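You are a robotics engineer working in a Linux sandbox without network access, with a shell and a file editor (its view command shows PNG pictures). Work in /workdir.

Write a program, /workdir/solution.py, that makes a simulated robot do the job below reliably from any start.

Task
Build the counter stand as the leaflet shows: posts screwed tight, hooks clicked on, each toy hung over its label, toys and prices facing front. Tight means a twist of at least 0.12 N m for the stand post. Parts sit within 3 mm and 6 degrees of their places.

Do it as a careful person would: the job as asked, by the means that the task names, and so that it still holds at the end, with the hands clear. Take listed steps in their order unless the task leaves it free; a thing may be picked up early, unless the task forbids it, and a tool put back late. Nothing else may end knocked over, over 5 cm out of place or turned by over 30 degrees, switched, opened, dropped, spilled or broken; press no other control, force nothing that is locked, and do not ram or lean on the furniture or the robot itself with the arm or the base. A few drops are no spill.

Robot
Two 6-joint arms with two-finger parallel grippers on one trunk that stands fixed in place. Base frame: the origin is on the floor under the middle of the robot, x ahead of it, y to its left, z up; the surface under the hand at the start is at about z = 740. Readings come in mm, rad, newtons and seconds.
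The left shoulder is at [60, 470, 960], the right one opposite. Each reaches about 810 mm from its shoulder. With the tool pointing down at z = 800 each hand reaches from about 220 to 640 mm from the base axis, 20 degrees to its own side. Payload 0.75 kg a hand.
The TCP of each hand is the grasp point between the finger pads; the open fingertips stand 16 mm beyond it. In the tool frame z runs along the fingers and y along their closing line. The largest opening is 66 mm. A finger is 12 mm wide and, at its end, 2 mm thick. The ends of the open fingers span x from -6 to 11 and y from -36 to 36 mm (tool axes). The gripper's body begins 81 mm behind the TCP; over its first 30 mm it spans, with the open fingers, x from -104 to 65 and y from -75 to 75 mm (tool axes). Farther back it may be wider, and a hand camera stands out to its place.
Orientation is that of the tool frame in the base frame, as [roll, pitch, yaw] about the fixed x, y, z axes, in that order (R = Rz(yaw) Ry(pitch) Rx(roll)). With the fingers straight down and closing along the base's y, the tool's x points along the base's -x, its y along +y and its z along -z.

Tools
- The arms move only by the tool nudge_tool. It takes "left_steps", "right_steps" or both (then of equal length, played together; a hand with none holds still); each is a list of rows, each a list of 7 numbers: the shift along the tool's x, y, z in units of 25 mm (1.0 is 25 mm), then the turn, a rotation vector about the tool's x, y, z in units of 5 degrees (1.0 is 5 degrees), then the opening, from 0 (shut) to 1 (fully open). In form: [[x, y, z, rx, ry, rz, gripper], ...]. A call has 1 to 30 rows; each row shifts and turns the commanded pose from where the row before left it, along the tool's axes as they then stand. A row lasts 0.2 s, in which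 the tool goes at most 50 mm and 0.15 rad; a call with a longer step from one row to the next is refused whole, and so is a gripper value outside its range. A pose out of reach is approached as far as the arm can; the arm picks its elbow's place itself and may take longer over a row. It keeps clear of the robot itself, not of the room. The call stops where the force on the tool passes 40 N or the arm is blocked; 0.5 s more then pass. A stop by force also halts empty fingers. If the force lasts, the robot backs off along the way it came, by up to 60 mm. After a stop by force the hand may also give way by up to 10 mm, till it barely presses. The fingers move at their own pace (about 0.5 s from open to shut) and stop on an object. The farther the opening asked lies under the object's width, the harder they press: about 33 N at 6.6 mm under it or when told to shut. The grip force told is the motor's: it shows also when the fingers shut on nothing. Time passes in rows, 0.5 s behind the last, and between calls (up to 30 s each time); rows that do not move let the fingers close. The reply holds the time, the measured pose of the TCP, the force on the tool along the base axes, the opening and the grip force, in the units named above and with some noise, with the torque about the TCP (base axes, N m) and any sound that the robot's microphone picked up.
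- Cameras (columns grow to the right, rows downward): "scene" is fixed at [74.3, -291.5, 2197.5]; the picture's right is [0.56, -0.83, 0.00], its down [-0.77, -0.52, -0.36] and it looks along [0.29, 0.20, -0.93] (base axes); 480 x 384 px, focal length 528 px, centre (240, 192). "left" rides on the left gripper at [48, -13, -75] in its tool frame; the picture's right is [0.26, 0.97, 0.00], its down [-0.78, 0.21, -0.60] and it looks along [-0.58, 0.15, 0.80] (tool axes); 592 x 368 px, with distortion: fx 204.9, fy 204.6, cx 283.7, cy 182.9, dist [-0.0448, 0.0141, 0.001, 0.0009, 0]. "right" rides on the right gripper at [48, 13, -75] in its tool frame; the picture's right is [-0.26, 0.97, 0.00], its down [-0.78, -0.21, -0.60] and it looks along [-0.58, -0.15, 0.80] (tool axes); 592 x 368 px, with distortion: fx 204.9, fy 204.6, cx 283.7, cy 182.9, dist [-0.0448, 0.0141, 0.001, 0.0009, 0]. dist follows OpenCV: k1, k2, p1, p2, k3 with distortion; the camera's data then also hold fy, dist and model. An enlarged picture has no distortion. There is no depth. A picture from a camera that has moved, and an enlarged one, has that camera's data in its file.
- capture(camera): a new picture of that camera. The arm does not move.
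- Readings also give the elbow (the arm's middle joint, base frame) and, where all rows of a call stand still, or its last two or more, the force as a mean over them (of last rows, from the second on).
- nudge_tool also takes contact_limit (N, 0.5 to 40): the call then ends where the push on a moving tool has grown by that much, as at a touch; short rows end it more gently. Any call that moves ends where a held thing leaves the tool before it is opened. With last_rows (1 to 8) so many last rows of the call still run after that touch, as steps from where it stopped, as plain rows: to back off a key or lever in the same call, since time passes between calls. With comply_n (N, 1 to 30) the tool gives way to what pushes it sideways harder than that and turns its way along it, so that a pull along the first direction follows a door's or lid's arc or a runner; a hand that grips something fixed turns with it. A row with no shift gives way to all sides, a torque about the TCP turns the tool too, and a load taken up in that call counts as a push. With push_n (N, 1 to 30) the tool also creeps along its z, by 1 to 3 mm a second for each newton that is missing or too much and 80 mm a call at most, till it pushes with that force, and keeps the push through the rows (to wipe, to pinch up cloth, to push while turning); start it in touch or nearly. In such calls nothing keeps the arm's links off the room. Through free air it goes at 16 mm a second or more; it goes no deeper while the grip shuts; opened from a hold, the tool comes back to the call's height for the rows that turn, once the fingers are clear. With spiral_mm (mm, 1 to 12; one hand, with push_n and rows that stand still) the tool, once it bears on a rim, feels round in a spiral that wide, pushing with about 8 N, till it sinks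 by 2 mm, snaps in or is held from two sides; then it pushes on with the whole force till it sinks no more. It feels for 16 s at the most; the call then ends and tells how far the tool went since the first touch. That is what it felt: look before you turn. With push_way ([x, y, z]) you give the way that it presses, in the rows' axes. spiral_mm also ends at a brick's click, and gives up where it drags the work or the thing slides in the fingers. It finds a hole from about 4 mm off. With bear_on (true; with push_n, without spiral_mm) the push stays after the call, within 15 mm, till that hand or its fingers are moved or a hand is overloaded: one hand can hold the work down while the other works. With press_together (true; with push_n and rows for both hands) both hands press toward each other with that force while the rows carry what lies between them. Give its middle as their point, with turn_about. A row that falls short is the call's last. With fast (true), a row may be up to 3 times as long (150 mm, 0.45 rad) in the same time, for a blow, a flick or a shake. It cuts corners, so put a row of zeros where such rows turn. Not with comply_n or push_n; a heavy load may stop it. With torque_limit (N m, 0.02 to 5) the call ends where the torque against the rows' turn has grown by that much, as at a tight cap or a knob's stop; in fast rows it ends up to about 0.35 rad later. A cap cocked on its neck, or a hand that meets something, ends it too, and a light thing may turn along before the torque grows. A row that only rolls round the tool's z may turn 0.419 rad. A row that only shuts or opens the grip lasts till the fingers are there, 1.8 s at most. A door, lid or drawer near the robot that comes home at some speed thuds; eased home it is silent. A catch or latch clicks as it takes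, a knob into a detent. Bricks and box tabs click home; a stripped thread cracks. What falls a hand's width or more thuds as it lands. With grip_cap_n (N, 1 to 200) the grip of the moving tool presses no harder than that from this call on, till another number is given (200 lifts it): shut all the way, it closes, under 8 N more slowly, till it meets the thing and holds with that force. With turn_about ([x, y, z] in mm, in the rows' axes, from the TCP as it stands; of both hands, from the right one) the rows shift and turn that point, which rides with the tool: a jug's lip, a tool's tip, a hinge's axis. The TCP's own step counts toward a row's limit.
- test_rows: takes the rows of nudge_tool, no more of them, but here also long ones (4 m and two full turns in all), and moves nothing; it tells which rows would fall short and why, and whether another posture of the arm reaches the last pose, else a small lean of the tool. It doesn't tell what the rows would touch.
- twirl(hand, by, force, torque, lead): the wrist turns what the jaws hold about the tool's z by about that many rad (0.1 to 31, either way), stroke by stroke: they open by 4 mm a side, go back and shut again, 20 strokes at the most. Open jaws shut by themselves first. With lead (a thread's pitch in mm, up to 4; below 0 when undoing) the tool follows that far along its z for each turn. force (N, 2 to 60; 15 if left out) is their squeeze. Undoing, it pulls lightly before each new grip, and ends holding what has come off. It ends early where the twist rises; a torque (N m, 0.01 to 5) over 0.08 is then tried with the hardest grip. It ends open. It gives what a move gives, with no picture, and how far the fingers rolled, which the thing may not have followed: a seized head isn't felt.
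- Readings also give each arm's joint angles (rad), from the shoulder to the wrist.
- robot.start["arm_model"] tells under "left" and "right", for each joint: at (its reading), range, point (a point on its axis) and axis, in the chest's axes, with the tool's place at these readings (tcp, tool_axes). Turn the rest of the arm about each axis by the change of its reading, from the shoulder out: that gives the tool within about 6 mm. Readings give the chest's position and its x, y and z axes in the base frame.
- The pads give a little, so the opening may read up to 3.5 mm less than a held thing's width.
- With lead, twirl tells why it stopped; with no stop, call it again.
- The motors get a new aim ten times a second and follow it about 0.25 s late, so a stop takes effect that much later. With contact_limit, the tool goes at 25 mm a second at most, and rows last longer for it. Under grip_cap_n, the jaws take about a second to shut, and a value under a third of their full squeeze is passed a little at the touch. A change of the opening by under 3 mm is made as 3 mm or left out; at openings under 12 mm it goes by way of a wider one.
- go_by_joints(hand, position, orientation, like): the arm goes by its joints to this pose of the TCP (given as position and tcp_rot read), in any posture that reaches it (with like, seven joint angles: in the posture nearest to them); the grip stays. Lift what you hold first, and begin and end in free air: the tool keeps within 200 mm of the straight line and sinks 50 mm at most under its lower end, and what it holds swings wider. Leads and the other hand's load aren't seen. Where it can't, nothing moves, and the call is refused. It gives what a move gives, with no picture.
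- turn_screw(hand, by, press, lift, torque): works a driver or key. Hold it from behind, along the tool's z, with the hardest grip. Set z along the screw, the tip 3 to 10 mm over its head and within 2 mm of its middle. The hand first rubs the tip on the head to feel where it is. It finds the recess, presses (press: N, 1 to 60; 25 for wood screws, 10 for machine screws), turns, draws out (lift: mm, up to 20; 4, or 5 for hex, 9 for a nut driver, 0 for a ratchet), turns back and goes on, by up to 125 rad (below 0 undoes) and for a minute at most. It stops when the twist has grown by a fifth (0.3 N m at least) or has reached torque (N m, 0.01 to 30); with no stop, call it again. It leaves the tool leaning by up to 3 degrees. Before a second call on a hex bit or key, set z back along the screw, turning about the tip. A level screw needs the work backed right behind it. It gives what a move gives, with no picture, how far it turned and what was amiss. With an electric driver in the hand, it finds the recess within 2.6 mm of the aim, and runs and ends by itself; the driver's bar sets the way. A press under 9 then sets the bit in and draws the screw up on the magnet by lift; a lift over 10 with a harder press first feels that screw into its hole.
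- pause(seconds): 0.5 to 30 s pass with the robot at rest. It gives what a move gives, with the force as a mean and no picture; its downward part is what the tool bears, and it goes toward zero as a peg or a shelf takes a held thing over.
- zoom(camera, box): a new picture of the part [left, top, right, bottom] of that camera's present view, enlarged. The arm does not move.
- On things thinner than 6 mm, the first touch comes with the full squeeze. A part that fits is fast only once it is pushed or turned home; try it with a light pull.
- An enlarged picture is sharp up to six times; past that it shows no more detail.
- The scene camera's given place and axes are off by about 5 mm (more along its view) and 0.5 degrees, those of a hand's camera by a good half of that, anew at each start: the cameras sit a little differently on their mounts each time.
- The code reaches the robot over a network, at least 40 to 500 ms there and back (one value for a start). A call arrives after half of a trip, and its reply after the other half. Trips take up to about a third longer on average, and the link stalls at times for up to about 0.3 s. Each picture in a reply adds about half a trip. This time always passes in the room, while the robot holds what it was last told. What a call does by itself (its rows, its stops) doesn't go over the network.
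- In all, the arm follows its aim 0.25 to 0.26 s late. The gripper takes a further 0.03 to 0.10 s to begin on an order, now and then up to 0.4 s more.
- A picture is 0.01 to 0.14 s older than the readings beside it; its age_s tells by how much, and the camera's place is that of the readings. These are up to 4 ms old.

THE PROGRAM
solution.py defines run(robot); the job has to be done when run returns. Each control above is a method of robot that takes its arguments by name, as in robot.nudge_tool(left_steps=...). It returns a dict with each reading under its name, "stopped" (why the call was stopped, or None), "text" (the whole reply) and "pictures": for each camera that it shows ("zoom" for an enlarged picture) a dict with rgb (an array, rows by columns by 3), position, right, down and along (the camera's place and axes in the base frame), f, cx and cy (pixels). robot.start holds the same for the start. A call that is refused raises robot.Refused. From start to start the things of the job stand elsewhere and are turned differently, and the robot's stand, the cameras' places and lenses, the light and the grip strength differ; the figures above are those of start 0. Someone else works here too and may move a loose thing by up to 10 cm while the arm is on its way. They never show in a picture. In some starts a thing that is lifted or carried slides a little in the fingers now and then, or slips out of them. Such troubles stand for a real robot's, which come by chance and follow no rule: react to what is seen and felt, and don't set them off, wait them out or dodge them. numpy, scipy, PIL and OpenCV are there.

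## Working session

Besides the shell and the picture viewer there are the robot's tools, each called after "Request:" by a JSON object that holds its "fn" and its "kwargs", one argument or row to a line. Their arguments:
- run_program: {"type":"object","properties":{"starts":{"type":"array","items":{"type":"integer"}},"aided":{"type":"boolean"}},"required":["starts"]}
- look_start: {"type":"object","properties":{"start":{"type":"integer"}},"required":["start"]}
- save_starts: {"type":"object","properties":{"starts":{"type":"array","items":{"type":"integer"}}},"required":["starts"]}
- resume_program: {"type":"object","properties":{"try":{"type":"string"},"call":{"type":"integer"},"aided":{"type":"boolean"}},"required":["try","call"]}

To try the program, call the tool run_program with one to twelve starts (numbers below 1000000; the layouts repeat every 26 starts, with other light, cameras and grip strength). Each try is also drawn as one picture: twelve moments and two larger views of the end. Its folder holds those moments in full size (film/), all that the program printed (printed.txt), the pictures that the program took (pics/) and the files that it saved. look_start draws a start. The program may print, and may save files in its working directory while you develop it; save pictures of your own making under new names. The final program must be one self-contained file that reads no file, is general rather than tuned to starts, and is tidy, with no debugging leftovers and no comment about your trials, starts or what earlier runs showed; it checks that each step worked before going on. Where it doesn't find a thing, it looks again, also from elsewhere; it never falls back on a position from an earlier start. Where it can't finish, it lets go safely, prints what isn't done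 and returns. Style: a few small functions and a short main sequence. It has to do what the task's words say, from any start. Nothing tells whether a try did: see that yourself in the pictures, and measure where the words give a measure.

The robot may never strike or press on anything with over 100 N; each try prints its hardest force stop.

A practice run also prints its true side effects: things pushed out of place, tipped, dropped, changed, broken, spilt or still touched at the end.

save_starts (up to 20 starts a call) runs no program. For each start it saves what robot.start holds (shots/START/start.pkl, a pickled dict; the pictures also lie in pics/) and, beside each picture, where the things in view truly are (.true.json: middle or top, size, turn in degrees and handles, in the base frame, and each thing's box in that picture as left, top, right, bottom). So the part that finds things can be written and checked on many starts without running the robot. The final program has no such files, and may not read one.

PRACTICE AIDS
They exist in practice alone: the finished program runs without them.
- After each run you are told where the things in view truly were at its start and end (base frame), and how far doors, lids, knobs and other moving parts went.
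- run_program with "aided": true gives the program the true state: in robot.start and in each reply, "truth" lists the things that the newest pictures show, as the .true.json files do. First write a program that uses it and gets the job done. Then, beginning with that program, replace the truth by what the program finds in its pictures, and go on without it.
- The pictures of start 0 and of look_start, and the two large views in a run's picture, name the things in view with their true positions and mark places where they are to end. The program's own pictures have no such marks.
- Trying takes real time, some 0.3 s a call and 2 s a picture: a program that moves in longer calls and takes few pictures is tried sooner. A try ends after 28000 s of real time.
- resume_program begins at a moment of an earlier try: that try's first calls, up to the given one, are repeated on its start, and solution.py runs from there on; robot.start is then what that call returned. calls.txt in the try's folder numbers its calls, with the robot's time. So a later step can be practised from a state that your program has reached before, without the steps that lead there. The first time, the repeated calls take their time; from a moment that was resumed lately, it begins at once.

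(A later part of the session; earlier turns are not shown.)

```bash
cd /workdir && cat src/50*
```

```text
# ------------------------------------------------------------------------------------------------------- the arms

AXES = [2, 1, 1, 2, 1, 2]
LINKS = pose([(0, 0, 0), (0, 0, 0), (59.55, 0, 300), (0, 0, 300), (0, 0, 0), (0, 0, 0), (0, 0, 199.7)])
SPINS = np.pad(np.cross(np.eye(3), np.eye(3)[AXES, None]), [(0, 0), (0, 1), (0, 1)])
LOWEST, HIGHEST = np.array([-2.4, -1.5, 0.55, -3.0, 0.22, -3.0]), np.array([2.4, 1.2, 2.85, 3.0, 2.15, 3.0])
SWAY = np.array([600, 600, 450, 200, 250, 150])
STIFFNESS = np.array([43, 265, 227, 78, 37, 10.4]) * 1000
WEIGHTS = [(1, 7.8, (20, 0, 200)), (2, 4.9, (0, 0, 100)), (3, 3.9, (0, 0, -50)), (5, 6.9, (-9, 0, 91))]
SHOULDERS = box([60], (470, -470), [960])
CAMERA_PLACES = {"left": (48.2, -13.0, -74.8), "right": (48.05, 12.55, -75.4)}
WOBBLE = scatter(0.45, 0.08)
WIDEST = 66.0


def bends(joints):
    joints = joints[..., None, None]
    return np.eye(4) + np.sin(joints) * SPINS + (1 - np.cos(joints)) * (SPINS @ SPINS)


def chain(links, joints):
    """The poses of the six links and of the tool."""
    turns, poses = bends(joints), [np.eye(4)]
    for k in range(6):
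        poses.append(poses[-1] @ links[k] @ turns[..., k, :, :])
    return poses[1:] + [poses[-1] @ links[6]]


def joints_for(tool):
    """Joint angles of an ideal arm, elbow up and wrist bent forward, for a tool pose given from its shoulder."""
    x, y, z = np.moveaxis(tool[..., :3, 3] - LINKS[6, 2, 3] * tool[..., :3, 2], -1, 0)
    upper, fore, crook = norm(LINKS[2, :3, 3]), LINKS[3, 2, 3], np.arctan2(LINKS[2, 0, 3], LINKS[2, 2, 3])
    elbow = np.arccos(np.clip((x * x + y * y + z * z - upper ** 2 - fore ** 2) / (2 * upper * fore), -1, 1))
    lean = np.arctan2(np.hypot(x, y), z) - np.arctan2(fore * np.sin(elbow), upper + fore * np.cos(elbow))
    joints = np.stack([np.arctan2(y, x), lean - crook, elbow + crook, 0 * x, 0 * x, 0 * x], -1)
    rest = chain(LINKS, joints)[2][..., :3, :3].swapaxes(-1, -2) @ tool[..., :3, :3]
    joints[..., 3] = np.arctan2(rest[..., 1, 2], rest[..., 0, 2])
    joints[..., 4] = np.arccos(rest[..., 2, 2].clip(-1, 1))
    joints[..., 5] = np.arctan2(rest[..., 2, 1], -rest[..., 2, 0])
    return joints


def levers(links, point):
    """The joints' torques for a unit force at a point and for a unit torque."""
    axes = np.stack([link[..., :3, axis] for link, axis in zip(links, AXES)], -2)
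    return np.cross(axes, point[..., None, :] - np.stack([link[..., :3, 3] for link in links[:6]], -2)), axes


def leeway(joints):
    """How far, in rad, the joints are from their ends, and the wrist from coming over the shoulder."""
    lean, elbow = joints[..., 1], joints[..., 2]
    ahead = 0.2 * np.cos(lean) + np.sin(lean) + np.sin(lean + elbow) - 0.27
    return np.minimum(np.minimum(joints - LOWEST, HIGHEST - joints).min(-1), ahead)


def finger_balls():
    depths, *sides = np.array([(-z, *xs, *ys) for z, xs, ys in FINGER_SECTIONS]).T
    balls, z = [], 14.0
    while z > -75:
        left, right, inner, outer = (np.interp(-z, depths, side) for side in sides)
        r = (outer - inner) / 2
        balls += [(x, inner + r, z, r)
                  for x in np.linspace(left + 0.7 * r, right - 0.7 * r, 2 + int((right - left) / (2 * r + 3)))]
        z -= r + 2
    return np.vstack([balls, np.multiply(balls, [1, -1, 1, 1])])


FINGER_BALLS = finger_balls()
PALM_BALLS = np.array([*((x, y, -92, 19) for x in (-18, 8) for y in range(-63, 64, 21)),
                       *((x, y, z, 20) for x, z in [(51, -85), (45, -105), (-90, -106), (-90, -122), (-60, -108)]
                         for y in both(13)), *((-8, 0, z, 40) for z in (-125, -160, -200))], float)


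def hand_balls(width):
    fingers = FINGER_BALLS + np.sign(FINGER_BALLS) * [0, 0.5, 0, 0] * np.asarray(width)[..., None, None]
    return np.concatenate([fingers, 0 * fingers[..., :1, :] + PALM_BALLS], -2)


def hand_shapes(tool, width):
    return [(PALM, tool)] + [(finger, tool @ pose(y * Y)) for finger, y in zip(FINGERS, both(width / 2))]


def moved(transform, balls):
    centres = apply(transform, balls[..., :3])
    return np.concatenate([centres, 0 * centres[..., :1] + balls[..., 3:]], -1)


def clearance(balls, obstacles, enough=30.0):
    """For each set of balls, its least distance from the obstacles (shape, pose), but no more than `enough`."""
    flat = balls.reshape(-1, 4)
    gaps, columns = np.full(len(flat), enough), flat.T.copy()
    reach = columns[3] + enough
    for shape, placed in obstacles:
        axes = placed[:3, :3]
        middle, half = axes @ shape.middle + placed[:3, 3], abs(axes) @ (shape.high - shape.middle)
        near = np.flatnonzero(abs(columns[2] - middle[2]) < reach + half[2])
        for k in (1, 0):
            near = near[abs(columns[k, near] - middle[k]) < reach[near] + half[k]]
        if len(near):
            found = shape.distance((flat[near, :3] - placed[:3, 3]) @ axes) - flat[near, 3]
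            gaps[near] = np.minimum(gaps[near], found)
    return gaps.reshape(balls.shape[:-1]).min(-1)


def straighten(path, clear_part):
    """Cuts those corners of a path that can be cut."""
    for _ in range(2):
        rest, path = np.vstack([np.linspace(a, b, 4)[:-1] for a, b in itertools.pairwise(path)]), [path[-1]]
        while len(rest):
            first = next((k for k, joints in enumerate(rest[:-1]) if clear_part(path[-1], joints) == 1), len(rest) - 1)
            path, rest = [*path, rest[first]], rest[:first]


class Camera(Frame):
    def __init__(self, belief, name, data, arm=None):
        self.name, self.arm, self.told = name, arm, camera_pose(data)
        self.focal, self.centre = data["f"], np.array([data["cx"], data["cy"]])
        self.size = np.array(data["rgb"].shape[1::-1])
        if arm:
            self.told = pose(CAMERA_PLACES[name], turn_of(inv(arm.tool.pose) @ self.told))
        super().__init__(belief, arm and arm.tool, self.told, scatter(2.5, 0.3) if arm else scatter((5, 5, 10), 0.5))

    def covers(self, point):
        x, y, z = apply(inv(self.pose), point)
        return (np.abs([x, y]) * self.focal < 0.65 * self.size * z).all()


class Arm:
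    """An arm whose true geometry is learnt from pictures, and whose sag and stiction are learnt as it moves."""
    strength = 0.0

    def __init__(self, world, side):
        self.world, self.side, self.sign = world, side, 1 if side == "left" else -1
        self.shoulder = pose(SHOULDERS[int(side == "right")])
        self.links = [Frame(world.belief, None, self.shoulder, scatter(7, (0.4, 0.4, 1)))]
        for link, axis, offset in zip(LINKS[1:], AXES[1:], (0.7, 0.7, 3, 3, 3)):
            cov = scatter(1, 0.2 + offset * np.eye(3)[axis])
            self.links.append(Frame(world.belief, self.links[-1], link, cov))
        self.tool = Frame(world.belief, self.links[-1], LINKS[6], WOBBLE)
        self.tips = Body(world.belief, "fingertips", FINGERTIPS)
        self.tips.put(self.tool, np.eye(4), scatter(0.1, 0.2))
        self.read(world.robot.start)
        self.camera = Camera(world.belief, side, world.robot.start["pictures"][side], self)
        self.aim, self.astray, self.goal = self.reading, True, self.joints
        self.opening, self.held = WIDEST, None
        self.give = np.array([[0, -1.5, -1, 0, 0, 0], [0, -2.4, -2.7, -13, -7, 0], [4.5, 11, 6.7, 2, 2, 5]]).T / 1000
        self.give_cov = np.eye(3) * (abs(self.give[:, None]) / 4 + [0.002, 0, 0]) ** 2

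    def read(self, reply):
        turn = Rotation.from_euler("xyz", reply[self.side + "_tcp_rot"]).as_rotvec()
        self.reading, self.width = pose(reply[self.side + "_position"], turn), reply[self.side + "_width"]
        self.moment, self.squeeze = reply[self.side + "_moment"], reply[self.side + "_gripper_force"]
        self.force, self.strength = np.array(reply[self.side + "_wrist_force"]), max(self.strength, self.squeeze)
        self.bend_to(self.reading)

    def bend_to(self, reading):
        self.joints = joints_for(inv(self.shoulder) @ reading)
        for link, bend in zip(self.links, bends(self.joints)):
            link.joint = bend

    @property
    def other(self):
        return next(arm for arm in self.world.arms if arm is not self)

    @property
    def carried(self):
        """The held part, and any that clings to it."""
        return [part for part in self.world.parts if part.parent is self.tool]

    def has_hold(self, width):
        """Whether the shut fingers have something so wide between them. On nothing they squeeze less hard."""
        return self.width > 0.9 * width - 2 and self.squeeze > 0.84 * self.strength

    def release(self):
        """Notes that the hand is empty. What it still seemed to carry will have to be looked for."""
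        for part in self.carried:
            part.hang_on(None)
            part.known = False
        self.held = None

    def poses(self, joints):
        return chain([frame.local for frame in (*self.links, self.tool)], joints)

    def solve(self, tool):
        """Joint angles for true tool poses; those out of reach come out with no leeway."""
        back = inv(self.links[0].local)
        joints = ideal = joints_for(back @ tool)
        for _ in range(3):
            joints = (joints + ideal - joints_for(back @ self.poses(joints)[6]) + np.pi) % (2 * np.pi) - np.pi
        return np.where(leeway(ideal)[..., None] > -0.12, joints, ideal)

    def shapes(self, joints=None, width=None):
        links = self.poses(self.joints if joints is None else joints)
        hand = hand_shapes(links[6], self.width if width is None else width)
        return [(UPPER_ARM, links[1]), (FOREARM, links[3])] + hand

    def obstacles(self):
        return self.world.obstacles(*self.carried) + self.other.shapes()

    def room(self, joints, obstacles, width=None, load=None):
        """How far the arm, and the balls of a load in its tool, stay from the obstacles and from the arm itself."""
        links = self.poses(joints)
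        hand = moved(links[6], hand_balls(self.width if width is None else width))
        if load is not None:
            hand = np.concatenate([moved(links[6], load), hand], -2)
        fore = moved(links[3], np.array([(0, 0, z, 40) for z in range(-300, 0, 50)]))
        inside = (hand[..., :-3, :3] - links[3][..., None, :3, 3]) @ links[3][..., :3, :3] - FOREARM.middle
        own = (abs(inside) - FOREARM.high + FOREARM.middle).max(-1) - hand[..., :-3, 3] + 20
        return np.minimum(clearance(np.concatenate([hand, fore], -2), obstacles), own.min(-1))

    def effort(self, steps, obstacles, widths, least=0.8):
        """How awkward it is for the tool to pass through these poses in turn; infinite where it cannot."""
        joints = self.solve(np.array(steps))
        ease, swing = leeway(joints).min(0), abs(np.diff(joints, axis=0)).max((0, -1))
        able, gaps = (ease > 0) & (swing < 0.9), np.zeros(ease.shape)
        if able.any():
            gaps[able] = self.room(joints[:, able], obstacles, np.broadcast_to(widths, able.shape)[able]).min(0)
        costs = 3 * np.exp(-ease.clip(0) / 0.2) + swing + 4 * np.exp((least - gaps.clip(least)) / 3)
        return np.where(able & (gaps > least), costs, np.inf)

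    def load(self):
        return np.vstack([moved(part.local, part.kind.balls) for part in self.carried]) if self.held else None

    def give_terms(self, joints, ways):
        links = chain(LINKS, joints)
        gravity = sum(-weight * levers(links, apply(links[k], point))[0][..., 2] * (np.arange(6) <= k)
                      for k, weight, point in WEIGHTS) / 1000
        return np.stack(np.broadcast_arrays(1.0, gravity, ways), -1)

    def command(self, joints, ways=0.0):
        """What the motors have to be told for joints that move these ways to get to these angles."""
        return joints + (self.give * self.give_terms(joints, ways)).sum(-1)

    def aim_for(self, commands):
        return self.shoulder @ chain(LINKS, commands)[6]

    def play(self, commands):
        aims = [self.aim]
        for aim in self.aim_for(commands):
            aims.extend(line(aims[-1], aim, 49)[1:])
        steps = inv(aims[:-1]) @ np.array(aims[1:])
        rows = np.c_[steps[:, :3, 3] / 25, turn_of(steps) / (5 * DEG), np.full(len(steps), self.opening / WIDEST)]
        for some in np.array_split(rows, 1 + (len(rows) - 1) // 30):
            self.send(some.tolist())
        self.aim = aims[-1]

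    def send(self, rows):
        reply = self.world.call("nudge_tool", **{self.side + "_steps": rows})
        if reply["stopped"] or "out of reach" in reply["text"]:
            self.halt(reply["stopped"] or f"the {self.side} arm fell short")

    def halt(self, reason):
        self.aim, self.astray, self.goal = self.reading, True, self.joints
        raise Mishap(reason)

    def grip(self, opening):
        self.opening = float(np.clip(opening, 0, WIDEST))
        self.send([[0.0] * 6 + [self.opening / WIDEST]])

    def open_to(self, opening):
        if abs(opening - self.opening) > 1:
            self.grip(opening)

    def follow(self, path, pace=40.0, free=True, push=0.0):
        """Goes along a path of joint angles at `pace` mm a row. `push` is added to the motors' aims on the way."""
        path = np.vstack([np.linspace(a, b, 16) for a, b in itertools.pairwise(path)])
        tools = chain(LINKS, path)[6]
        steps = twist_of(inv(tools[:-1]) @ tools[1:])
        lengths = np.max([norm(steps[:, :3], axis=1), 330 * norm(steps[:, 3:], axis=1),
                          200 * abs(np.diff(path, axis=0)).max(1)], 0) + 1e-6
        gone = np.cumsum(lengths) - lengths / 2
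        rows = np.r_[0, np.cumsum(lengths / np.minimum(pace, 10 + np.minimum(gone, gone[-1] - gone)))]
        times = np.linspace(0, rows[-1], 2 + int(rows[-1]))
        joints = np.array([np.interp(times, rows, column) for column in path.T]).T
        ways = np.tanh(np.diff(joints, axis=0) / 0.0003)
        commands = self.command(np.vstack([joints, joints[[-1] * 3]]),
                                np.vstack([ways[0], ways, ways[[-1, -1]], 0 * ways[0]]))
        commands[1:-1] += push
        self.play(commands)
        if abs(self.joints - joints[-1])[:3].max() > 0.15:
            self.halt(f"the {self.side} arm is not where it was sent")
        self.goal = joints[-1]
        self.arrive(norm(joints[-1] - joints[0]), ways[-1], free)

    def arrive(self, distance, ways, free):
        """Forgets what held only for the last posture, and learns from where the joints came to rest."""
        kept = np.exp(-distance / 0.8)
        self.tool.local = LINKS[6] @ screw(kept * twist_of(inv(LINKS[6]) @ self.tool.local))
        self.tool.fade(kept)
        self.tool.loosen((1 - kept ** 2) * WOBBLE)
        self.give_cov[:, 0, 0] += (1 - kept ** 2) * 0.0015 ** 2 + 0.0004 ** 2
        if free and norm(self.force) < 9:
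            terms = self.give_terms(self.goal, ways)
            shared = (self.give_cov @ terms[..., None])[..., 0]
            gain = shared * (abs(ways) > 0.8)[:, None] / ((shared * terms).sum(1) + 0.0025 ** 2)[:, None]
            self.give += gain * (self.goal - self.joints).clip(-0.02, 0.02)[:, None]
            self.give_cov -= gain[..., None] * shared[:, None]

    def glide(self, tool, pace=12.0, free=True):
        """Moves the tool along a straight line."""
        path = self.solve(line(self.tool.pose, tool, 10))
        if leeway(path).min() < -0.03 or abs(np.diff(path, axis=0)).max() > 0.5:
            raise NoWay(f"the {self.side} arm cannot follow a straight line here")
        self.follow(path, pace, free)

    def press(self, force, point, wiggle):
        """Pushes for a moment with a force (N) at a point, circling by so many mm round the line of the push."""
        links = self.poses(self.goal)
        circle = self.solve(pose(wiggle * apply(facing(0 * Z, force, (1, 2, 3)), compass(6))) @ links[6])
        self.follow(np.vstack([self.goal, circle, self.goal]), 2, False, levers(links, point)[0] @ force / STIFFNESS)

    def settle(self, tool, point=(0, 0, 0), within=1.2):
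        """Brings the tool, in free air, to a pose near by, until the given point of it is there."""
        for _ in range(5):
            miss = inv(tool) @ self.tool.pose
            if norm(apply(miss, point) - point, axis=-1).max() < within and norm(turn_of(miss)) < within / 120:
                return
            self.glide(tool)
            within *= 1.1
        if norm((self.tool.pose - tool)[:3, 3]) > 9:
            raise Mishap(f"the {self.side} hand is held up")

    def detour(self, joints, spread):
        """A random posture near the given one, mostly with the hand higher up and drawn back."""
        if RANDOM.random() < spread / 3:
            return (joints + RANDOM.normal((0, -0.2, 0, 0, 0, 0), 170 / SWAY)).clip(LOWEST + 0.05, HIGHEST - 0.05)
        tool = self.poses(joints)[6] @ pose(RANDOM.uniform(-50, 0) * Z, RANDOM.normal(0, 0.2 * spread, 3))
        return self.solve(pose(RANDOM.normal((-20, 0, 70 - 30 * spread), 10 + 70 * spread)) @ tool)

    def route(self, goal):
        """A clear path of joint angles to the goal. Trees of paths grow from both ends till they meet."""
        ends, load, groups = np.array([self.joints, goal]), self.load(), {}
        for obstacle in self.obstacles():
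            groups.setdefault(self.room(ends, [obstacle], load=load).min() < 0, []).append(obstacle)
        tools = self.poses(ends)[6]
        end_gaps = np.array([self.room(ends, group, load=load) for group in groups.values()])

        def clear_part(start, end):
            joints = np.linspace(start, end, int(norm((end - start) * SWAY) / 18) + 3)[1:]
            away = norm(self.poses(joints)[6][:, None, :3, 3] - tools[:, :3, 3], axis=2)
            clear = leeway(joints) > min(leeway(ends).min(), 0) - 0.05
            for group, gaps in zip(groups.values(), end_gaps):
                needed = np.minimum(np.minimum(gaps - 1, 0.7 * gaps) + 0.2 * (away - 30).clip(0), 25).min(1)
                clear &= self.room(joints, group, load=load) > np.minimum(needed, caution * needed)
            return 1 if clear.all() else 0.8 * clear.argmin() / len(clear)

        trees = [ends[:1]], [ends[1:]]
        for k in range(700 if end_gaps[:, 1].min() > -3 else 0):
            near, far, caution = trees[k % 2], trees[1 - k % 2], np.interp(k, (100, 600), (1, 0.4))
            target = self.detour(near[RANDOM.integers(len(near))][-1], min(k / 30, 1)) if k else ends[0]
            if k and leeway(target) < 0:
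                continue
            for tree in (near, far):
                path = tree[norm(([path[-1] for path in tree] - target) * SWAY, axis=1).argmin()]
                part = clear_part(path[-1], target)
                target = path[-1] + part * (target - path[-1])
                tree.append(np.vstack([path, target]))
            if part == 1:
                return straighten(np.vstack([trees[0][-1][:-1], trees[1][-1][::-1]]), clear_part)
        raise NoWay(f"no clear way for the {self.side} arm")

    def park(self):
        goal = self.solve(facing((40, 250 * self.sign, 1120), -Z, self.sign * X))
        if abs(goal - self.joints).max() > 0.1:
            self.travel(goal)

    def duck(self, eye, spots):
        """If the arm hides many of the spots from the eye, takes it to a place over the trunk where it hides few."""
        if hidden(spots, eye, self.shapes()).mean() > 0.05:
            postures = RANDOM.uniform(LOWEST + 0.05, HIGHEST - 0.05, (3000, 6)) * [1, 1, 1, 0, 1, 0]
            x, y = self.poses(postures)[6][:, :2, 3].T
            postures = postures[(abs(x) < 200) & (abs(y) < 600) & (leeway(postures) > 0.04)]
            self.travel(min([self.joints, *postures[self.room(postures, self.obstacles()) > 29]],
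                            key=lambda joints: hidden(spots, eye, self.shapes(joints)).sum()))

    def travel(self, goal):
        """Goes through free air to the given joint angles."""
        if self.astray:
            command = self.command(self.joints)
            self.aim, self.astray = self.aim_for(command), False
            like = np.insert(command * np.where(np.equal(AXES, 2), -self.sign, 1), 2, 0)
            self.world.call("go_by_joints", hand=self.side, position=self.aim[:3, 3].tolist(), like=like.tolist(),
                            orientation=Rotation.from_matrix(self.aim[:3, :3]).as_euler("xyz").tolist())
        self.follow(self.route(goal))
```

```bash
cd /workdir && cat src/60* src/85* src/87* src/90*
```

```text
# ------------------------------------------------------------------------------------------------------- the world

class World:
    """The robot and all that is known about the table."""

    def __init__(self, robot):
        self.robot, self.belief, self.heard = robot, Belief(), ""
        self.base, self.parts, self.bodies, self.brinks, self.wanted = None, [], [], [], set()
        self.arms = [Arm(self, side) for side in ("left", "right")]
        self.scene = Camera(self.belief, "scene", robot.start["pictures"]["scene"])

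    def call(self, control, **arguments):
        try:
            reply = getattr(self.robot, control)(**arguments)
        except self.robot.Refused as refusal:
            raise Mishap(str(refusal)) from refusal
        if "left_position" in reply:
            self.heard += reply["text"]
            for arm in self.arms:
                arm.read(reply)
        return reply

    @property
    def stand(self):
        """The base and the parts that sit on it."""
        return [self.base, *(part for part in self.parts if part.parent is part.host)]

    @property
    def loose_parts(self):
        return [part for part in self.parts if part.known and not part.parent]

    def things(self, *without):
        return [(body.shape, body.pose) for body in self.bodies if body.known and body not in without]

    def stand_to_be(self, base, before=None):
        """The shapes and poses of the stand on a base, when it is finished or as it is before some part is added."""
        parts = [part for part in self.parts if not before or part.step <= before.step and part is not before]
        return [(body.shape, base @ body.home) for body in (self.base, *parts)]

    def obstacles(self, *without):
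        heights = [body.shape.high[2] - body.shape.low[2] for body in self.wanted if not body.known]
        return FURNITURE + self.things(*without) + [(UNEXPLORED, pose(height * Z)) for height in sorted(heights)[-1:]]

    def screens(self, camera, *without):
        arms = [part for arm in self.arms for part in arm.shapes() if arm is not camera.arm or part[0] is not PALM]
        return [(shape, np.eye(4)) for shape in TRUNK] + self.things(*without) + arms

    def snap(self, camera, centre, radius):
        """An enlarged picture of what lies within `radius` of `centre`."""
        seen = apply(inv(camera.pose), centre)
        depth = max(seen[2], 10)
        share = np.clip(radius * camera.focal * norm(seen) / depth ** 2 / camera.size[1], 1 / 12, 1 / 2)
        half = camera.size * share
        pixel = np.clip(seen[:2] / depth * camera.focal + camera.centre, half, camera.size - half)
        data = self.call("zoom", camera=camera.name, box=np.r_[pixel - half, pixel + half].tolist())["pictures"]["zoom"]
        if camera.arm:
            camera.arm.bend_to(camera_pose(data) @ inv(camera.told))
        return Picture(data)

    def match(self, camera, picture, body):
        """Fits a body to a fresh picture. Returns the fit, what may hide the body, and the news for the filter."""
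        expected, cov, jacobian = body.seen_from(camera)
        about, back = adjoint(pose(body.shape.middle)), inv(camera.pose)
        cov = 1.5 * cov + about @ scatter(0.7, 0.25) @ about.T
        screens = [(KNUCKLES, body.pose)] if body.shape is FINGERTIPS else self.screens(camera, body)
        screens = [(shape, back @ placed) for shape, placed in screens]
        fit = picture.fit(body.shape, expected, cov, screens)
        return fit, screens, (jacobian, fit.weight, (fit.weight + inv(cov)) @ twist_of(inv(expected) @ fit.pose))

    def measure(self, camera, picture, body, least=0.5):
        """Takes in a body's pose and returns how much of its outline shows; 0 if it is not where it should be."""
        fit, screens, news = self.match(camera, picture, body)
        if fit.share < least or fit.surprise > 30:
            return 0
        self.belief.update(*news)
        body.read_print(picture, fit.pose, screens)
        return fit.share

    def choose(self, camera, picture, body, guesses):
        """Puts a body at that one of some guesses (the arguments of its `put`) which fits a fresh picture best."""
        def merit(guess):
            body.put(*guess)
            return self.match(camera, picture, body)[0].merit

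        body.put(*(max(guesses, key=merit) if len(guesses) > 1 else guesses[0]))

    def look(self, camera, centre, radius, *bodies):
        picture = self.snap(camera, centre, radius)
        return [self.measure(camera, picture, body) for body in bodies]

    def glimpse(self, body):
        """Whether any camera, from where it is, sees the body where it should be."""
        cameras = [camera for camera in (self.scene, *(arm.camera for arm in self.arms)) if camera.covers(body.middle)]
        return any(self.measure(camera, self.snap(camera, body.middle, body.shape.radius + 20), body, 0.58)
                   for camera in cameras)

    def cards_touching(self, card):
        return [other for other in self.loose_parts if other is not card and other.shape is card.shape is CARD
                and clearance(moved(card.pose, card.kind.balls), [(CARD, other.pose)]) < 1]

    def holder(self, part):
        return next((arm for arm in self.arms if arm.held is part), None)

    def free_arm(self, place):
        """The empty arm that is nearest to a place."""
        return min(self.arms, key=lambda arm: (arm.held is not None, norm(arm.shoulder[:3, 3] - place)))

    def lookouts(self, arm, spots, wanted, distance, kept_free):
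        """Yields joint angles at which an arm's camera sees the spots, from about that direction and distance."""
        centre, count = spots.mean(0), 2000
        ways = unit(unit(wanted) + RANDOM.normal(0, 1, (count, 3)) * RANDOM.random((count, 1)))
        distances = distance * np.exp(RANDOM.normal(0.15, 0.35, count))
        eyes, aside = centre + ways * distances[:, None], RANDOM.normal(-0.38 * X, (0.06, 0.13, 0), (count, 3))
        cameras = facing(eyes, -ways, RANDOM.normal(0, 1, (count, 3))) @ pose(turn=aside)
        joints = arm.solve(cameras @ inv(arm.camera.local))
        costs = 3 * norm(ways - unit(wanted), axis=1) + 2 * abs(np.log(distances / distance))
        order = np.argsort(costs + 0.4 * norm(joints - arm.joints, axis=1))
        order, obstacles = order[leeway(joints[order]) > 0.05], arm.obstacles()
        screens = [part for part in obstacles if part[0].distance(apply(inv(part[1]), spots)).min() > 7]
        for some in map(np.array, itertools.batched(order, 20)):
            for k in some[arm.room(joints[some], [*obstacles, *kept_free], WIDEST) > 28]:
                if hidden(spots, eyes[k], screens).mean() < 0.25:
                    yield joints[k]

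    def view(self, arm, spots, wanted, distance, kept_free=()):
        for joints in itertools.islice(self.lookouts(arm, np.atleast_2d(spots), wanted, distance, kept_free), 3):
            with contextlib.suppress(NoWay):
                arm.travel(joints)
                return arm.open_to(WIDEST)
        raise NoWay(f"the {arm.side} camera finds no place to look from")
# ------------------------------------------------------------------------------------------- screwing and clicking

THREAD = 3 * 2 * np.pi
BIT = 6 * DEG
SHAFT, FOOT = 20, 28
OPENINGS, NARROWEST = {SHAFT: 33, FOOT: 37}, {SHAFT: 18.2, FOOT: 24.6}


def longest_swing(arm, post, width):
    """Tool poses, given from the base, of the longest clockwise swing round a post where it is so wide."""
    orbit = post.seat @ pose(turn=-np.arange(120)[:, None, None] * BIT * Z) @ POSTS.grips[0, POSTS.widths == width]
    tools, obstacles = post.host.pose @ orbit, arm.world.obstacles(post)
    fine = arm.effort([tools[:-1], tools[1:], tools[1:] @ BACK], obstacles, OPENINGS[width], 1.5) < np.inf
    runs = np.array(list(itertools.accumulate(fine, lambda run, good: (run + 1) * good, initial=0 * fine[0])))
    end, grip = np.unravel_index(runs.argmax(), runs.shape)
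    return orbit[end + 1 - runs.max():end + 1, grip][:36]


def reach_round(world, post, width):
    """Brings the hand that can swing the farthest round a post. Returns its arm and the swing."""
    arm, swing = max(((arm, longest_swing(arm, post, width)) for arm in world.arms), key=lambda pair: len(pair[1]))
    note('SWING', width, len(swing), arm.side, swing[:1, 2, 3].round(), round(turn_of(post.pose)[2] / DEG))  # DEV
    if len(swing) < 3:
        raise NoWay("no hand has room to turn the post")
    arm.other.park()
    reach_for(arm, world.base, swing[0], OPENINGS[width])
    return arm, swing


def stroke(arm, post, swing, width):
    """Grips a post, turns it through a swing and goes back. Returns the width, twist and squeeze at the far end."""
    base = post.host
    arm.settle(base.pose @ swing[0], within=1.8)
    arm.grip(0)
    arm.follow(np.vstack([arm.goal, arm.solve(base.pose @ swing[1:])]), 25, free=False)
    felt = arm.width, arm.moment[2], arm.squeeze
    note('FELT', round(post.turned / DEG), *felt)  # DEV
    arm.grip(OPENINGS[width])
    base.loosen(4 * NUDGE, post.pose)
    arm.world.glimpse(base)
    arm.follow(np.vstack([arm.joints, arm.solve(base.pose @ swing[-2::-1])]), free=False)
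    return felt


def tighten(arm, post, swing, width):
    """Makes short strokes till the fingers are felt to slip on the post. Returns how hard they squeezed."""
    middle, felt = max(len(swing) // 2 - 2, 0), np.zeros((0, 3))
    arm.follow(np.vstack([arm.joints, arm.solve(post.host.pose @ swing[:middle + 1])]), free=False)
    for _ in range(20):
        felt = np.vstack([felt, stroke(arm, post, swing[middle:middle + 4], width)])
        felt = felt[felt[:, 0] > NARROWEST[width]]
        if len(felt) >= 7 and felt[-5:, 1].mean() > 0.07:
            break
    arm.glide(arm.tool.pose @ BACK, free=False)
    if len(felt) < 7:
        raise Mishap("the fingers lose the post")
    return felt[:, 2].mean()


def screw_tight(world, post):
    """Screws a post down by its shaft. Weak fingers slip there too soon, so they finish at its wider foot."""
    arm, swing = reach_round(world, post, SHAFT)
    for _ in range(int((THREAD - post.turned) / BIT / (len(swing) - 1)) + 4):
        if post.turned < THREAD and stroke(arm, post, swing, SHAFT)[0] > 0.6 * SHAFT:
            post.turned += (len(swing) - 1) * BIT
    if tighten(arm, post, swing, SHAFT) < 27:
        try:
            arm, swing = reach_round(world, post, FOOT)
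            tighten(arm, post, swing, FOOT)
        except NoWay:
            print("No hand gets at the foot of a post, so it may not be quite tight.")
    if post.turned < THREAD or not looks_seated(world, post, 2.6):
        post.turned = min(post.turned, THREAD / 3)
        raise Mishap("the post is not down on the base")


def click_on(world, hook):
    """Pushes a hook's clip straight down with the shut fingertips, till it is heard to snap."""
    leans = pose(turn=box(*2 * [np.arange(-45, 46, 15) * DEG], [0]))[:, None]
    ways = np.vstack(pose(3 * Z) @ leans @ facing(0 * Z, -Z, compass(4)) @ pose((-3.5, 0, -15.5)))
    tools = hook.pose @ ways
    costs = np.array([arm.effort(drop_way(40, 7)[:, None] @ tools, world.obstacles(), 0)
                      for arm in world.arms]) + 8 * tools[:, 2, 2]
    if costs.min() == np.inf:
        raise NoWay("no hand gets at the hook's clip")
    side, way = np.unravel_index(costs.argmin(), costs.shape)
    arm, way = world.arms[side], ways[way]
    arm.other.park()
    arm.grip(0)
    arm.travel(arm.solve(pose(40 * Z) @ hook.pose @ way))
    for force in (17, 22, 27):
        arm.settle(pose(10 * Z) @ hook.pose @ way, within=2)
        world.look(arm.camera, hook.pose[:3, 3], 70, hook.host, hook)
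        arm.settle(pose(6 * Z) @ hook.pose @ way)
        arm.glide(pose(-2 * Z) @ hook.pose @ way, 5, free=False)
        arm.press(-force * Z, hook.pose[:3, 3], 0.7)
        note('PUSH', force, arm.force, 'snap' in world.heard)  # DEV
        arm.glide(pose(40 * Z) @ hook.pose @ way, free=False)
        if "snap" in world.heard:
            return
    raise Mishap("the hook does not click on")


# ----------------------------------------------------------------------------------- making room, moving the base

def pull_of(stud, shift):
    """How the base, which rubs on the table, moves when it is pulled a little way by a stud."""
    turn = np.cross(stud, shift) / (stud @ stud + 170 ** 2)
    return screw(np.r_[shift - np.cross(turn, stud), turn])


HANDLES = box(STUDS, [42], [0])
PULLS = np.array([pull_of(stud, 25 * way) for way in compass(16) for stud in HANDLES])
RIM = Shape([box(both(192), both(68), (0, 4))]).balls(14) + [0, 0, 4, 0]
WRISTS_AT_HEADER = box(both(174), [42], [411])


def reach_to(bases, points):
    """How far points of the base are from the nearer shoulder."""
    return norm(apply(bases, points)[..., None, :] - SHOULDERS, axis=-1).min(-1)


def bad_for_posts(bases):
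    """How far, in mm, poses of the base are from facing the robot with both studs in easy reach."""
    turn = np.arctan2(bases[..., 1, 1], bases[..., 0, 1])
    x, y = bases[..., 0, 3], bases[..., 1, 3]
    excess = [170 * abs(turn) - 35, 460 - x, abs(y) - 190, reach_to(bases, HANDLES).max(-1) - 700]
    return norm(np.maximum(excess, 0), axis=0)


def bad_for_header(bases):
    return 3 * np.maximum(reach_to(bases, WRISTS_AT_HEADER).min(-1) - 565, 0)


def awkwardness(bases):
    return np.hypot(bad_for_posts(bases), bad_for_header(bases))


def set_aside(world, part, reserved=()):
    note('ASIDE', part.name, part.middle)  # DEV
    arm = fetch(world, part)
    try:
        put_down(arm, reserved)
    except NoWay:
        put_down(hand_over(arm, part, part.kind.resting_costs()), reserved)
    locate(world, part)


def withdraw(world):
    """Empties the hands and takes them away from the table."""
    for arm in world.arms:
        if arm.held:
            put_down(arm)
        arm.park()


def clear_away(world, part, reserved=()):
    if not any(attempt(world, set_aside, part, reserved) for _ in range(2)):
        attempt(world, withdraw)


def is_at_risk(world, part, base):
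    """Whether the stand on that base would bar a part off, or the taking of its neighbour push it off the table."""
    earlier = [other for other in world.parts if other.step <= part.step and other is not part]
    around = world.obstacles(world.base, *earlier)
    now, later = (pick_costs(world, part, around + stand)[0] for stand in ([], world.stand_to_be(base, part)))
    choice_now, choice_later = ((costs < now.min() + 4).sum() for costs in (now, later))
    teeters = world.cards_touching(part) and clearance(np.r_[part.middle, 0][None], world.brinks) < 0
    return teeters or choice_later < min(5, choice_now / 3)


def make_room(world, bases):
    """Sets aside the parts that the base would meet in these poses, and those that are at risk where they are."""
    swept, stand = [(BASE, base) for base in bases[1:]], world.stand_to_be(bases[-1])[1:]
    for part in sorted(world.loose_parts, key=lambda part: (is_buried(world, part), -part.middle[2])):
        balls = moved(part.pose, part.kind.balls)
        if clearance(balls, swept) < 3 or clearance(balls, stand) < 15 or is_at_risk(world, part, bases[-1]):
            clear_away(world, part, swept + stand)


def pull_costs(before, after, plans, barred):
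    """The cost of each plan's last pull: more after a change of stud, and far more out of reach or where barred."""
    reach = reach_to(np.array([before, after]), HANDLES).max(0)
    for place in barred:
        reach[norm(apply(before, HANDLES) - place, axis=2) < 40] = np.inf
    reach = reach[np.arange(len(plans)), plans[:, -1] % 2]
    return 5 * (np.diff(plans[:, -2:]).sum(1) % 2) + np.interp(reach, (690, 750, 751), (1, 5, 999))


def plan_tow(world, barred):
    """A row of PULLS that takes the base to a handier place, past the racks and through few loose parts."""
    fixtures, cheapest = world.obstacles(world.base, *world.parts)[1:], np.full(128 ** 3, np.inf)
    bases, costs, plans, met = world.base.pose[None], np.zeros(1), np.zeros((1, 0), "i1"), np.zeros(1, int)
    best, tight = (awkwardness(bases)[0] - 15, []), min(clearance(moved(bases[0], RIM), fixtures) - 1, 0)
    while True:
        old, pull = np.divmod(np.arange(len(bases) * len(PULLS)), len(PULLS))
        before, bases, plans = bases[old], bases[old] @ PULLS[pull], np.c_[plans[old], pull.astype("i1")]
        costs = costs[old] + pull_costs(before, bases, plans, barred)
        cells = np.c_[bases[:, :2, 3] / 11, np.arctan2(bases[:, 0, 0], bases[:, 1, 0]) / 0.06].round().astype(int)
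        cells, order = cells % 128 @ 128 ** np.arange(3), np.argsort(costs)
        kept = order[np.unique(cells[order], return_index=True)[1]]
        kept = kept[costs[kept] < np.minimum(cheapest[cells[kept]] - 10, best[0])]
        kept = kept[np.argsort(costs[kept] + awkwardness(bases[kept]) / 5)[:1000]]
        if not len(kept):
            return best[1]
        cheapest[cells[kept]], bases, plans, met = costs[kept], bases[kept], plans[kept], met[old[kept]]
        gaps = clearance(rims := moved(bases, RIM), fixtures)
        costs = costs[kept] + 10 * np.exp(-gaps.clip(0) / 5) + 999 * (gaps < tight)
        for k, part in enumerate(world.loose_parts):
            newly_met = (clearance(rims, [(part.shape, part.pose)], 6.0) < 5) & (~met >> k)
            costs, met = costs + (5 + part.shape.radius / 40) * newly_met, met | newly_met << k
        totals = costs + awkwardness(bases) + 10 * np.exp(-gaps.clip(0) / 15)
        best = min(best, (totals.min(), plans[totals.argmin()].tolist()))


def towed(base, pulls):
    return np.array(list(itertools.accumulate(PULLS[pulls], np.matmul, initial=base.pose)))


def drag(arm, tools, ways, twist):
    """Takes the held end of the base along, pulling harder where the other end has to slide and while it lags."""
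    joints, goal, push = arm.solve(pose(5 * Z) @ tools), pose(5 * Z) @ tools[-1], 0
    leads = (levers(arm.poses(joints), tools[:, :3, 3])[0] @ (4 * (Z + ways))[..., None])[..., 0] / STIFFNESS
    arm.follow(np.vstack([arm.goal, joints + leads]), 10, free=False)
    for _ in range(2):
        if norm((goal - arm.tool.pose)[:2, 3]) > 12:
            push, goal = push + 0.8 * (arm.solve(goal) - arm.joints), goal @ twist
            arm.follow([arm.goal, arm.solve(goal) + leads[-1]], free=False, push=push)
    arm.glide(pose((tools[0, 2, 3] - arm.tool.pose[2, 3]) * Z) @ arm.tool.pose @ twist @ twist, 5, free=False)


def tow(world, pulls):
    """Takes the base by a stud, or by the post on it, and makes the first few of some pulls."""
    base, post = world.base, world.parts[pulls[0] % 2]
    bases = towed(base, list(itertools.takewhile(lambda pull: pull % 2 == pulls[0] % 2, pulls[:7])))
    height, width, tilts = (50, 20, (20, 35, 50)) if post.done else (8, 8, (30, 36, 40, 45, 60, 75, 90))
    grips = np.vstack([POST.turns @ grip for grip, _, _ in pinches(height * Z, Y, X, tilts, width, 0, width / 2 + 1)])
    # The hand keeps turning a little more clockwise than the base, so that it cannot undo a post.
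    twist = -2 * DEG * post.done * Z
    tools = (bases @ post.seat @ pose(turn=np.arange(len(bases))[:, None] * twist))[:, None] @ grips
    finish, opening = inv(grips) @ pose(turn=7 * twist) @ grips, opening_for(width + 4)
    first_steps = [tools[0] @ BACK, tools[0], tools[0] @ finish, tools[0] @ finish @ BACK]
    costs = np.array([[arm.effort(first_steps, world.obstacles(base, post), opening, 4),
                       *(arm.effort([a, b, b @ finish, b @ finish @ BACK], world.obstacles(*world.stand), opening, 4)
                         for a, b in itertools.pairwise(tools))] for arm in world.arms])
    costs = np.maximum.accumulate(costs, 1)[:, 1:] - np.arange(len(bases) - 1)[:, None] + 2 * tools[0, :, 2, 2]
    note('TOW', pulls[:7], len(pulls), costs.min().round(1), base.pose[:2, 3], round(turn_of(base.pose)[2] / DEG))  # DEV
    if costs.min() == np.inf:
        raise NoWay("no hand gets at the base")
    side, last, grip = np.unravel_index(costs.argmin(), costs.shape)
    arm, tools = world.arms[side], inv(base.pose) @ tools[:last + 2, grip]
    slides = np.diff(bases[:last + 2, :3, 3], axis=0, prepend=bases[:1, :3, 3]) @ bases[last // 2, :3, 0]
    arm.other.park()
    reach_for(arm, base, tools[0], opening)
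    arm.grip(0)
    start = arm.tool.pose[:3, 3]
    if arm.width > width - 3.5:
        drag(arm, base.pose @ tools, np.outer(np.tanh(slides / 8), bases[last // 2, :3, 0]),
             inv(grips[grip]) @ pose(turn=2.5 * twist) @ grips[grip])
        base.relabel(inv(bases[0]) @ bases[last + 1])
        base.relabel(pull_of(HANDLES[pulls[0] % 2], (inv(base.pose) @ arm.tool.pose - tools[0])[:3, 3] * [1, 1, 0]))
        base.loosen(scatter((2, 2, 0), (0, 0, 3)), base.pose @ post.seat)
    shift = norm(arm.tool.pose[:3, 3] - start)
    let_go(arm, width)
    note('TOWED', last + 1, round(shift), bases[last + 1, :2, 3], round(turn_of(bases[last + 1])[2] / DEG), base.pose[:2, 3], round(turn_of(base.pose)[2] / DEG))  # DEV
    locate(world, base)
    if shift < 8:
        raise Mishap("the base does not come along")


def place_base(world):
    """Tows the base to a handier place, as far as there is room."""
    barred = []
    for _ in range(20):
        if not world.base.known or not (pulls := plan_tow(world, barred)):
            return
        make_room(world, towed(world.base, pulls))
        if not any(attempt(world, tow, pulls) for _ in range(2) if world.base.known):
            barred.append(apply(world.base.pose, HANDLES[pulls[0] % 2]))
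# --------------------------------------------------------------------------------------------------------- the job

PATIENCE = 7


def lay_out(world):
    """Lists the things on the table, each part with its seat."""
    part = functools.partial(Part, world.belief)
    base = world.base = Body(world.belief, "base", BASE)
    posts = [part(2, "post", POSTS, base, pose((x, 42, 12))) for x in STUDS]
    bar = part(3, "bar", BARS, base, pose((0, 42, 154)), posts)
    hooks = [part(4, "hook", HOOKS, bar, pose((x, -11.75, 22), 1.5 * DEG * X)) for x in SLOTS]
    hanging = pose((0, -38, -13), 6 * DEG * X) @ pose(-47 * Z)
    cards = [part(step, "toy card", CARDS, hook, hanging) for step, hook in zip((5, 5, 6, 6), hooks)]
    prices = [part(7, "price holder", PRICES, hook, pose((0, -81.35, 13.2))) for hook in hooks]
    header = part(8, "header", HEADERS, base, pose((0, 42, 208)), [*posts, bar])
    leaflet, *racks = Body(world.belief, "leaflet", LEAFLET), *(Body(world.belief, "rack", rack) for rack in RACKS)
    world.parts = [*posts, bar, *hooks, *cards, *prices, header]
    world.bodies = [base, leaflet, header, bar, *racks, *posts, *cards, *prices, *hooks]


def explore(world):
    world.wanted.update(world.bodies)
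    for arm in world.arms:
        with contextlib.suppress(NoWay):
            arm.glide(pose(max(1100 - arm.tool.pose[2, 3], 20) * Z) @ arm.tool.pose, free=False)
    locate(world, world.base)
    calibrate(world, 430, [(-0.3, 0.4, 1), (-0.7, 0.1, 1), (-0.3, 0.8, 1)])
    find(world, [body for body in world.bodies if not body.known])


def next_part(world):
    """The part whose turn it is. Each card is first given to the hook over its label."""
    hooks, cards = ([part for part in world.parts if part.kind is kind] for kind in (HOOKS, CARDS))
    looks = [card.looks[0] * np.ones(len(hooks)) for card in cards]
    for card, slot in zip(cards, linear_sum_assignment(looks, maximize=True)[1]):
        card.host, card.step = hooks[slot], 5 + slot // 2
    return min((part for part in world.parts if not part.done), default=None, key=lambda part: (
        part.step, not world.holder(part), not part.at_seat, part.tries // 2, world.bodies.index(part.host)))


def install(world, part):
    """Gets a part from wherever it is into its seat, and fastens it."""
    if not world.base.known:
        locate(world, world.base)
    if any(arm.held not in (None, part) for arm in world.arms):
        withdraw(world)
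    if part.parent is not (host := part.host):
        arm = carry_to_seat(fetch(world, part, costs_to_go(world, part)), part)
        if next_part(world) is not part or part.host is not host:
            raise Mishap("the card belongs on another hook")
        world.heard = ""
        set_in(arm, part)
    if not part.turned:
        check_seated(world, part)
    if part.kind is POSTS:
        screw_tight(world, part)
    if part.kind is HOOKS:
        click_on(world, part)
    part.put(part.host, part.seat, scatter((1, 0.3, 0.3), (1.5, 1, 1)) if part.kind is HOOKS else scatter(0.2, 0.15))
    part.done = True


def assemble(world, last_step):
    """Whether all parts up to a step of the leaflet could be put on."""
    while (part := next_part(world)) and part.step <= last_step:
        if part.tries == PATIENCE:
            return False
        checkpoint(world, str(DBG.n)); note('INSTALL', part.name, world.parts.index(part), part.tries)  # DEV
        if attempt(world, install, part):
            continue
        part.tries += 1
        gaps = {other: norm(other.middle - part.middle) for other in world.loose_parts if other is not part}
        if part.tries == 4:
            attempt(world, withdraw)
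        elif part in world.loose_parts and part.tries in (3, 5) and min(gaps.values(), default=np.inf) < 130:
            clear_away(world, min(gaps, key=gaps.get))
    return True


def build(world):
    if bad_for_posts(world.base.pose) > 45:
        place_base(world)
    attempt(world, calibrate, 240, [(-1, 0.2, 1), (-0.6, 1, 0.6), (-1, -0.3, 0.5), (0, 0, 1), (-1, 0.5, 0.4)])
    make_room(world, [world.base.pose])
    if assemble(world, 7) and bad_for_header(world.base.pose) > 60:
        place_base(world)
    assemble(world, 8)
    for part in [part for part in world.parts if part.done and part.kind in (CARDS, PRICES)]:
        attempt(world, check_seated, part)
    assemble(world, 8)


def run(robot):
    world = World(robot)
    lay_out(world)
    if any(attempt(world, explore) for _ in range(3)):
        checkpoint(world, 'seen'); report(world)  # DEV
        build(world)
    any(attempt(world, withdraw) for _ in range(3))
    missing = [part.name for part in world.parts if not part.done]
    print("Not done: " + ", ".join(missing) if missing else "The stand is built.")
```

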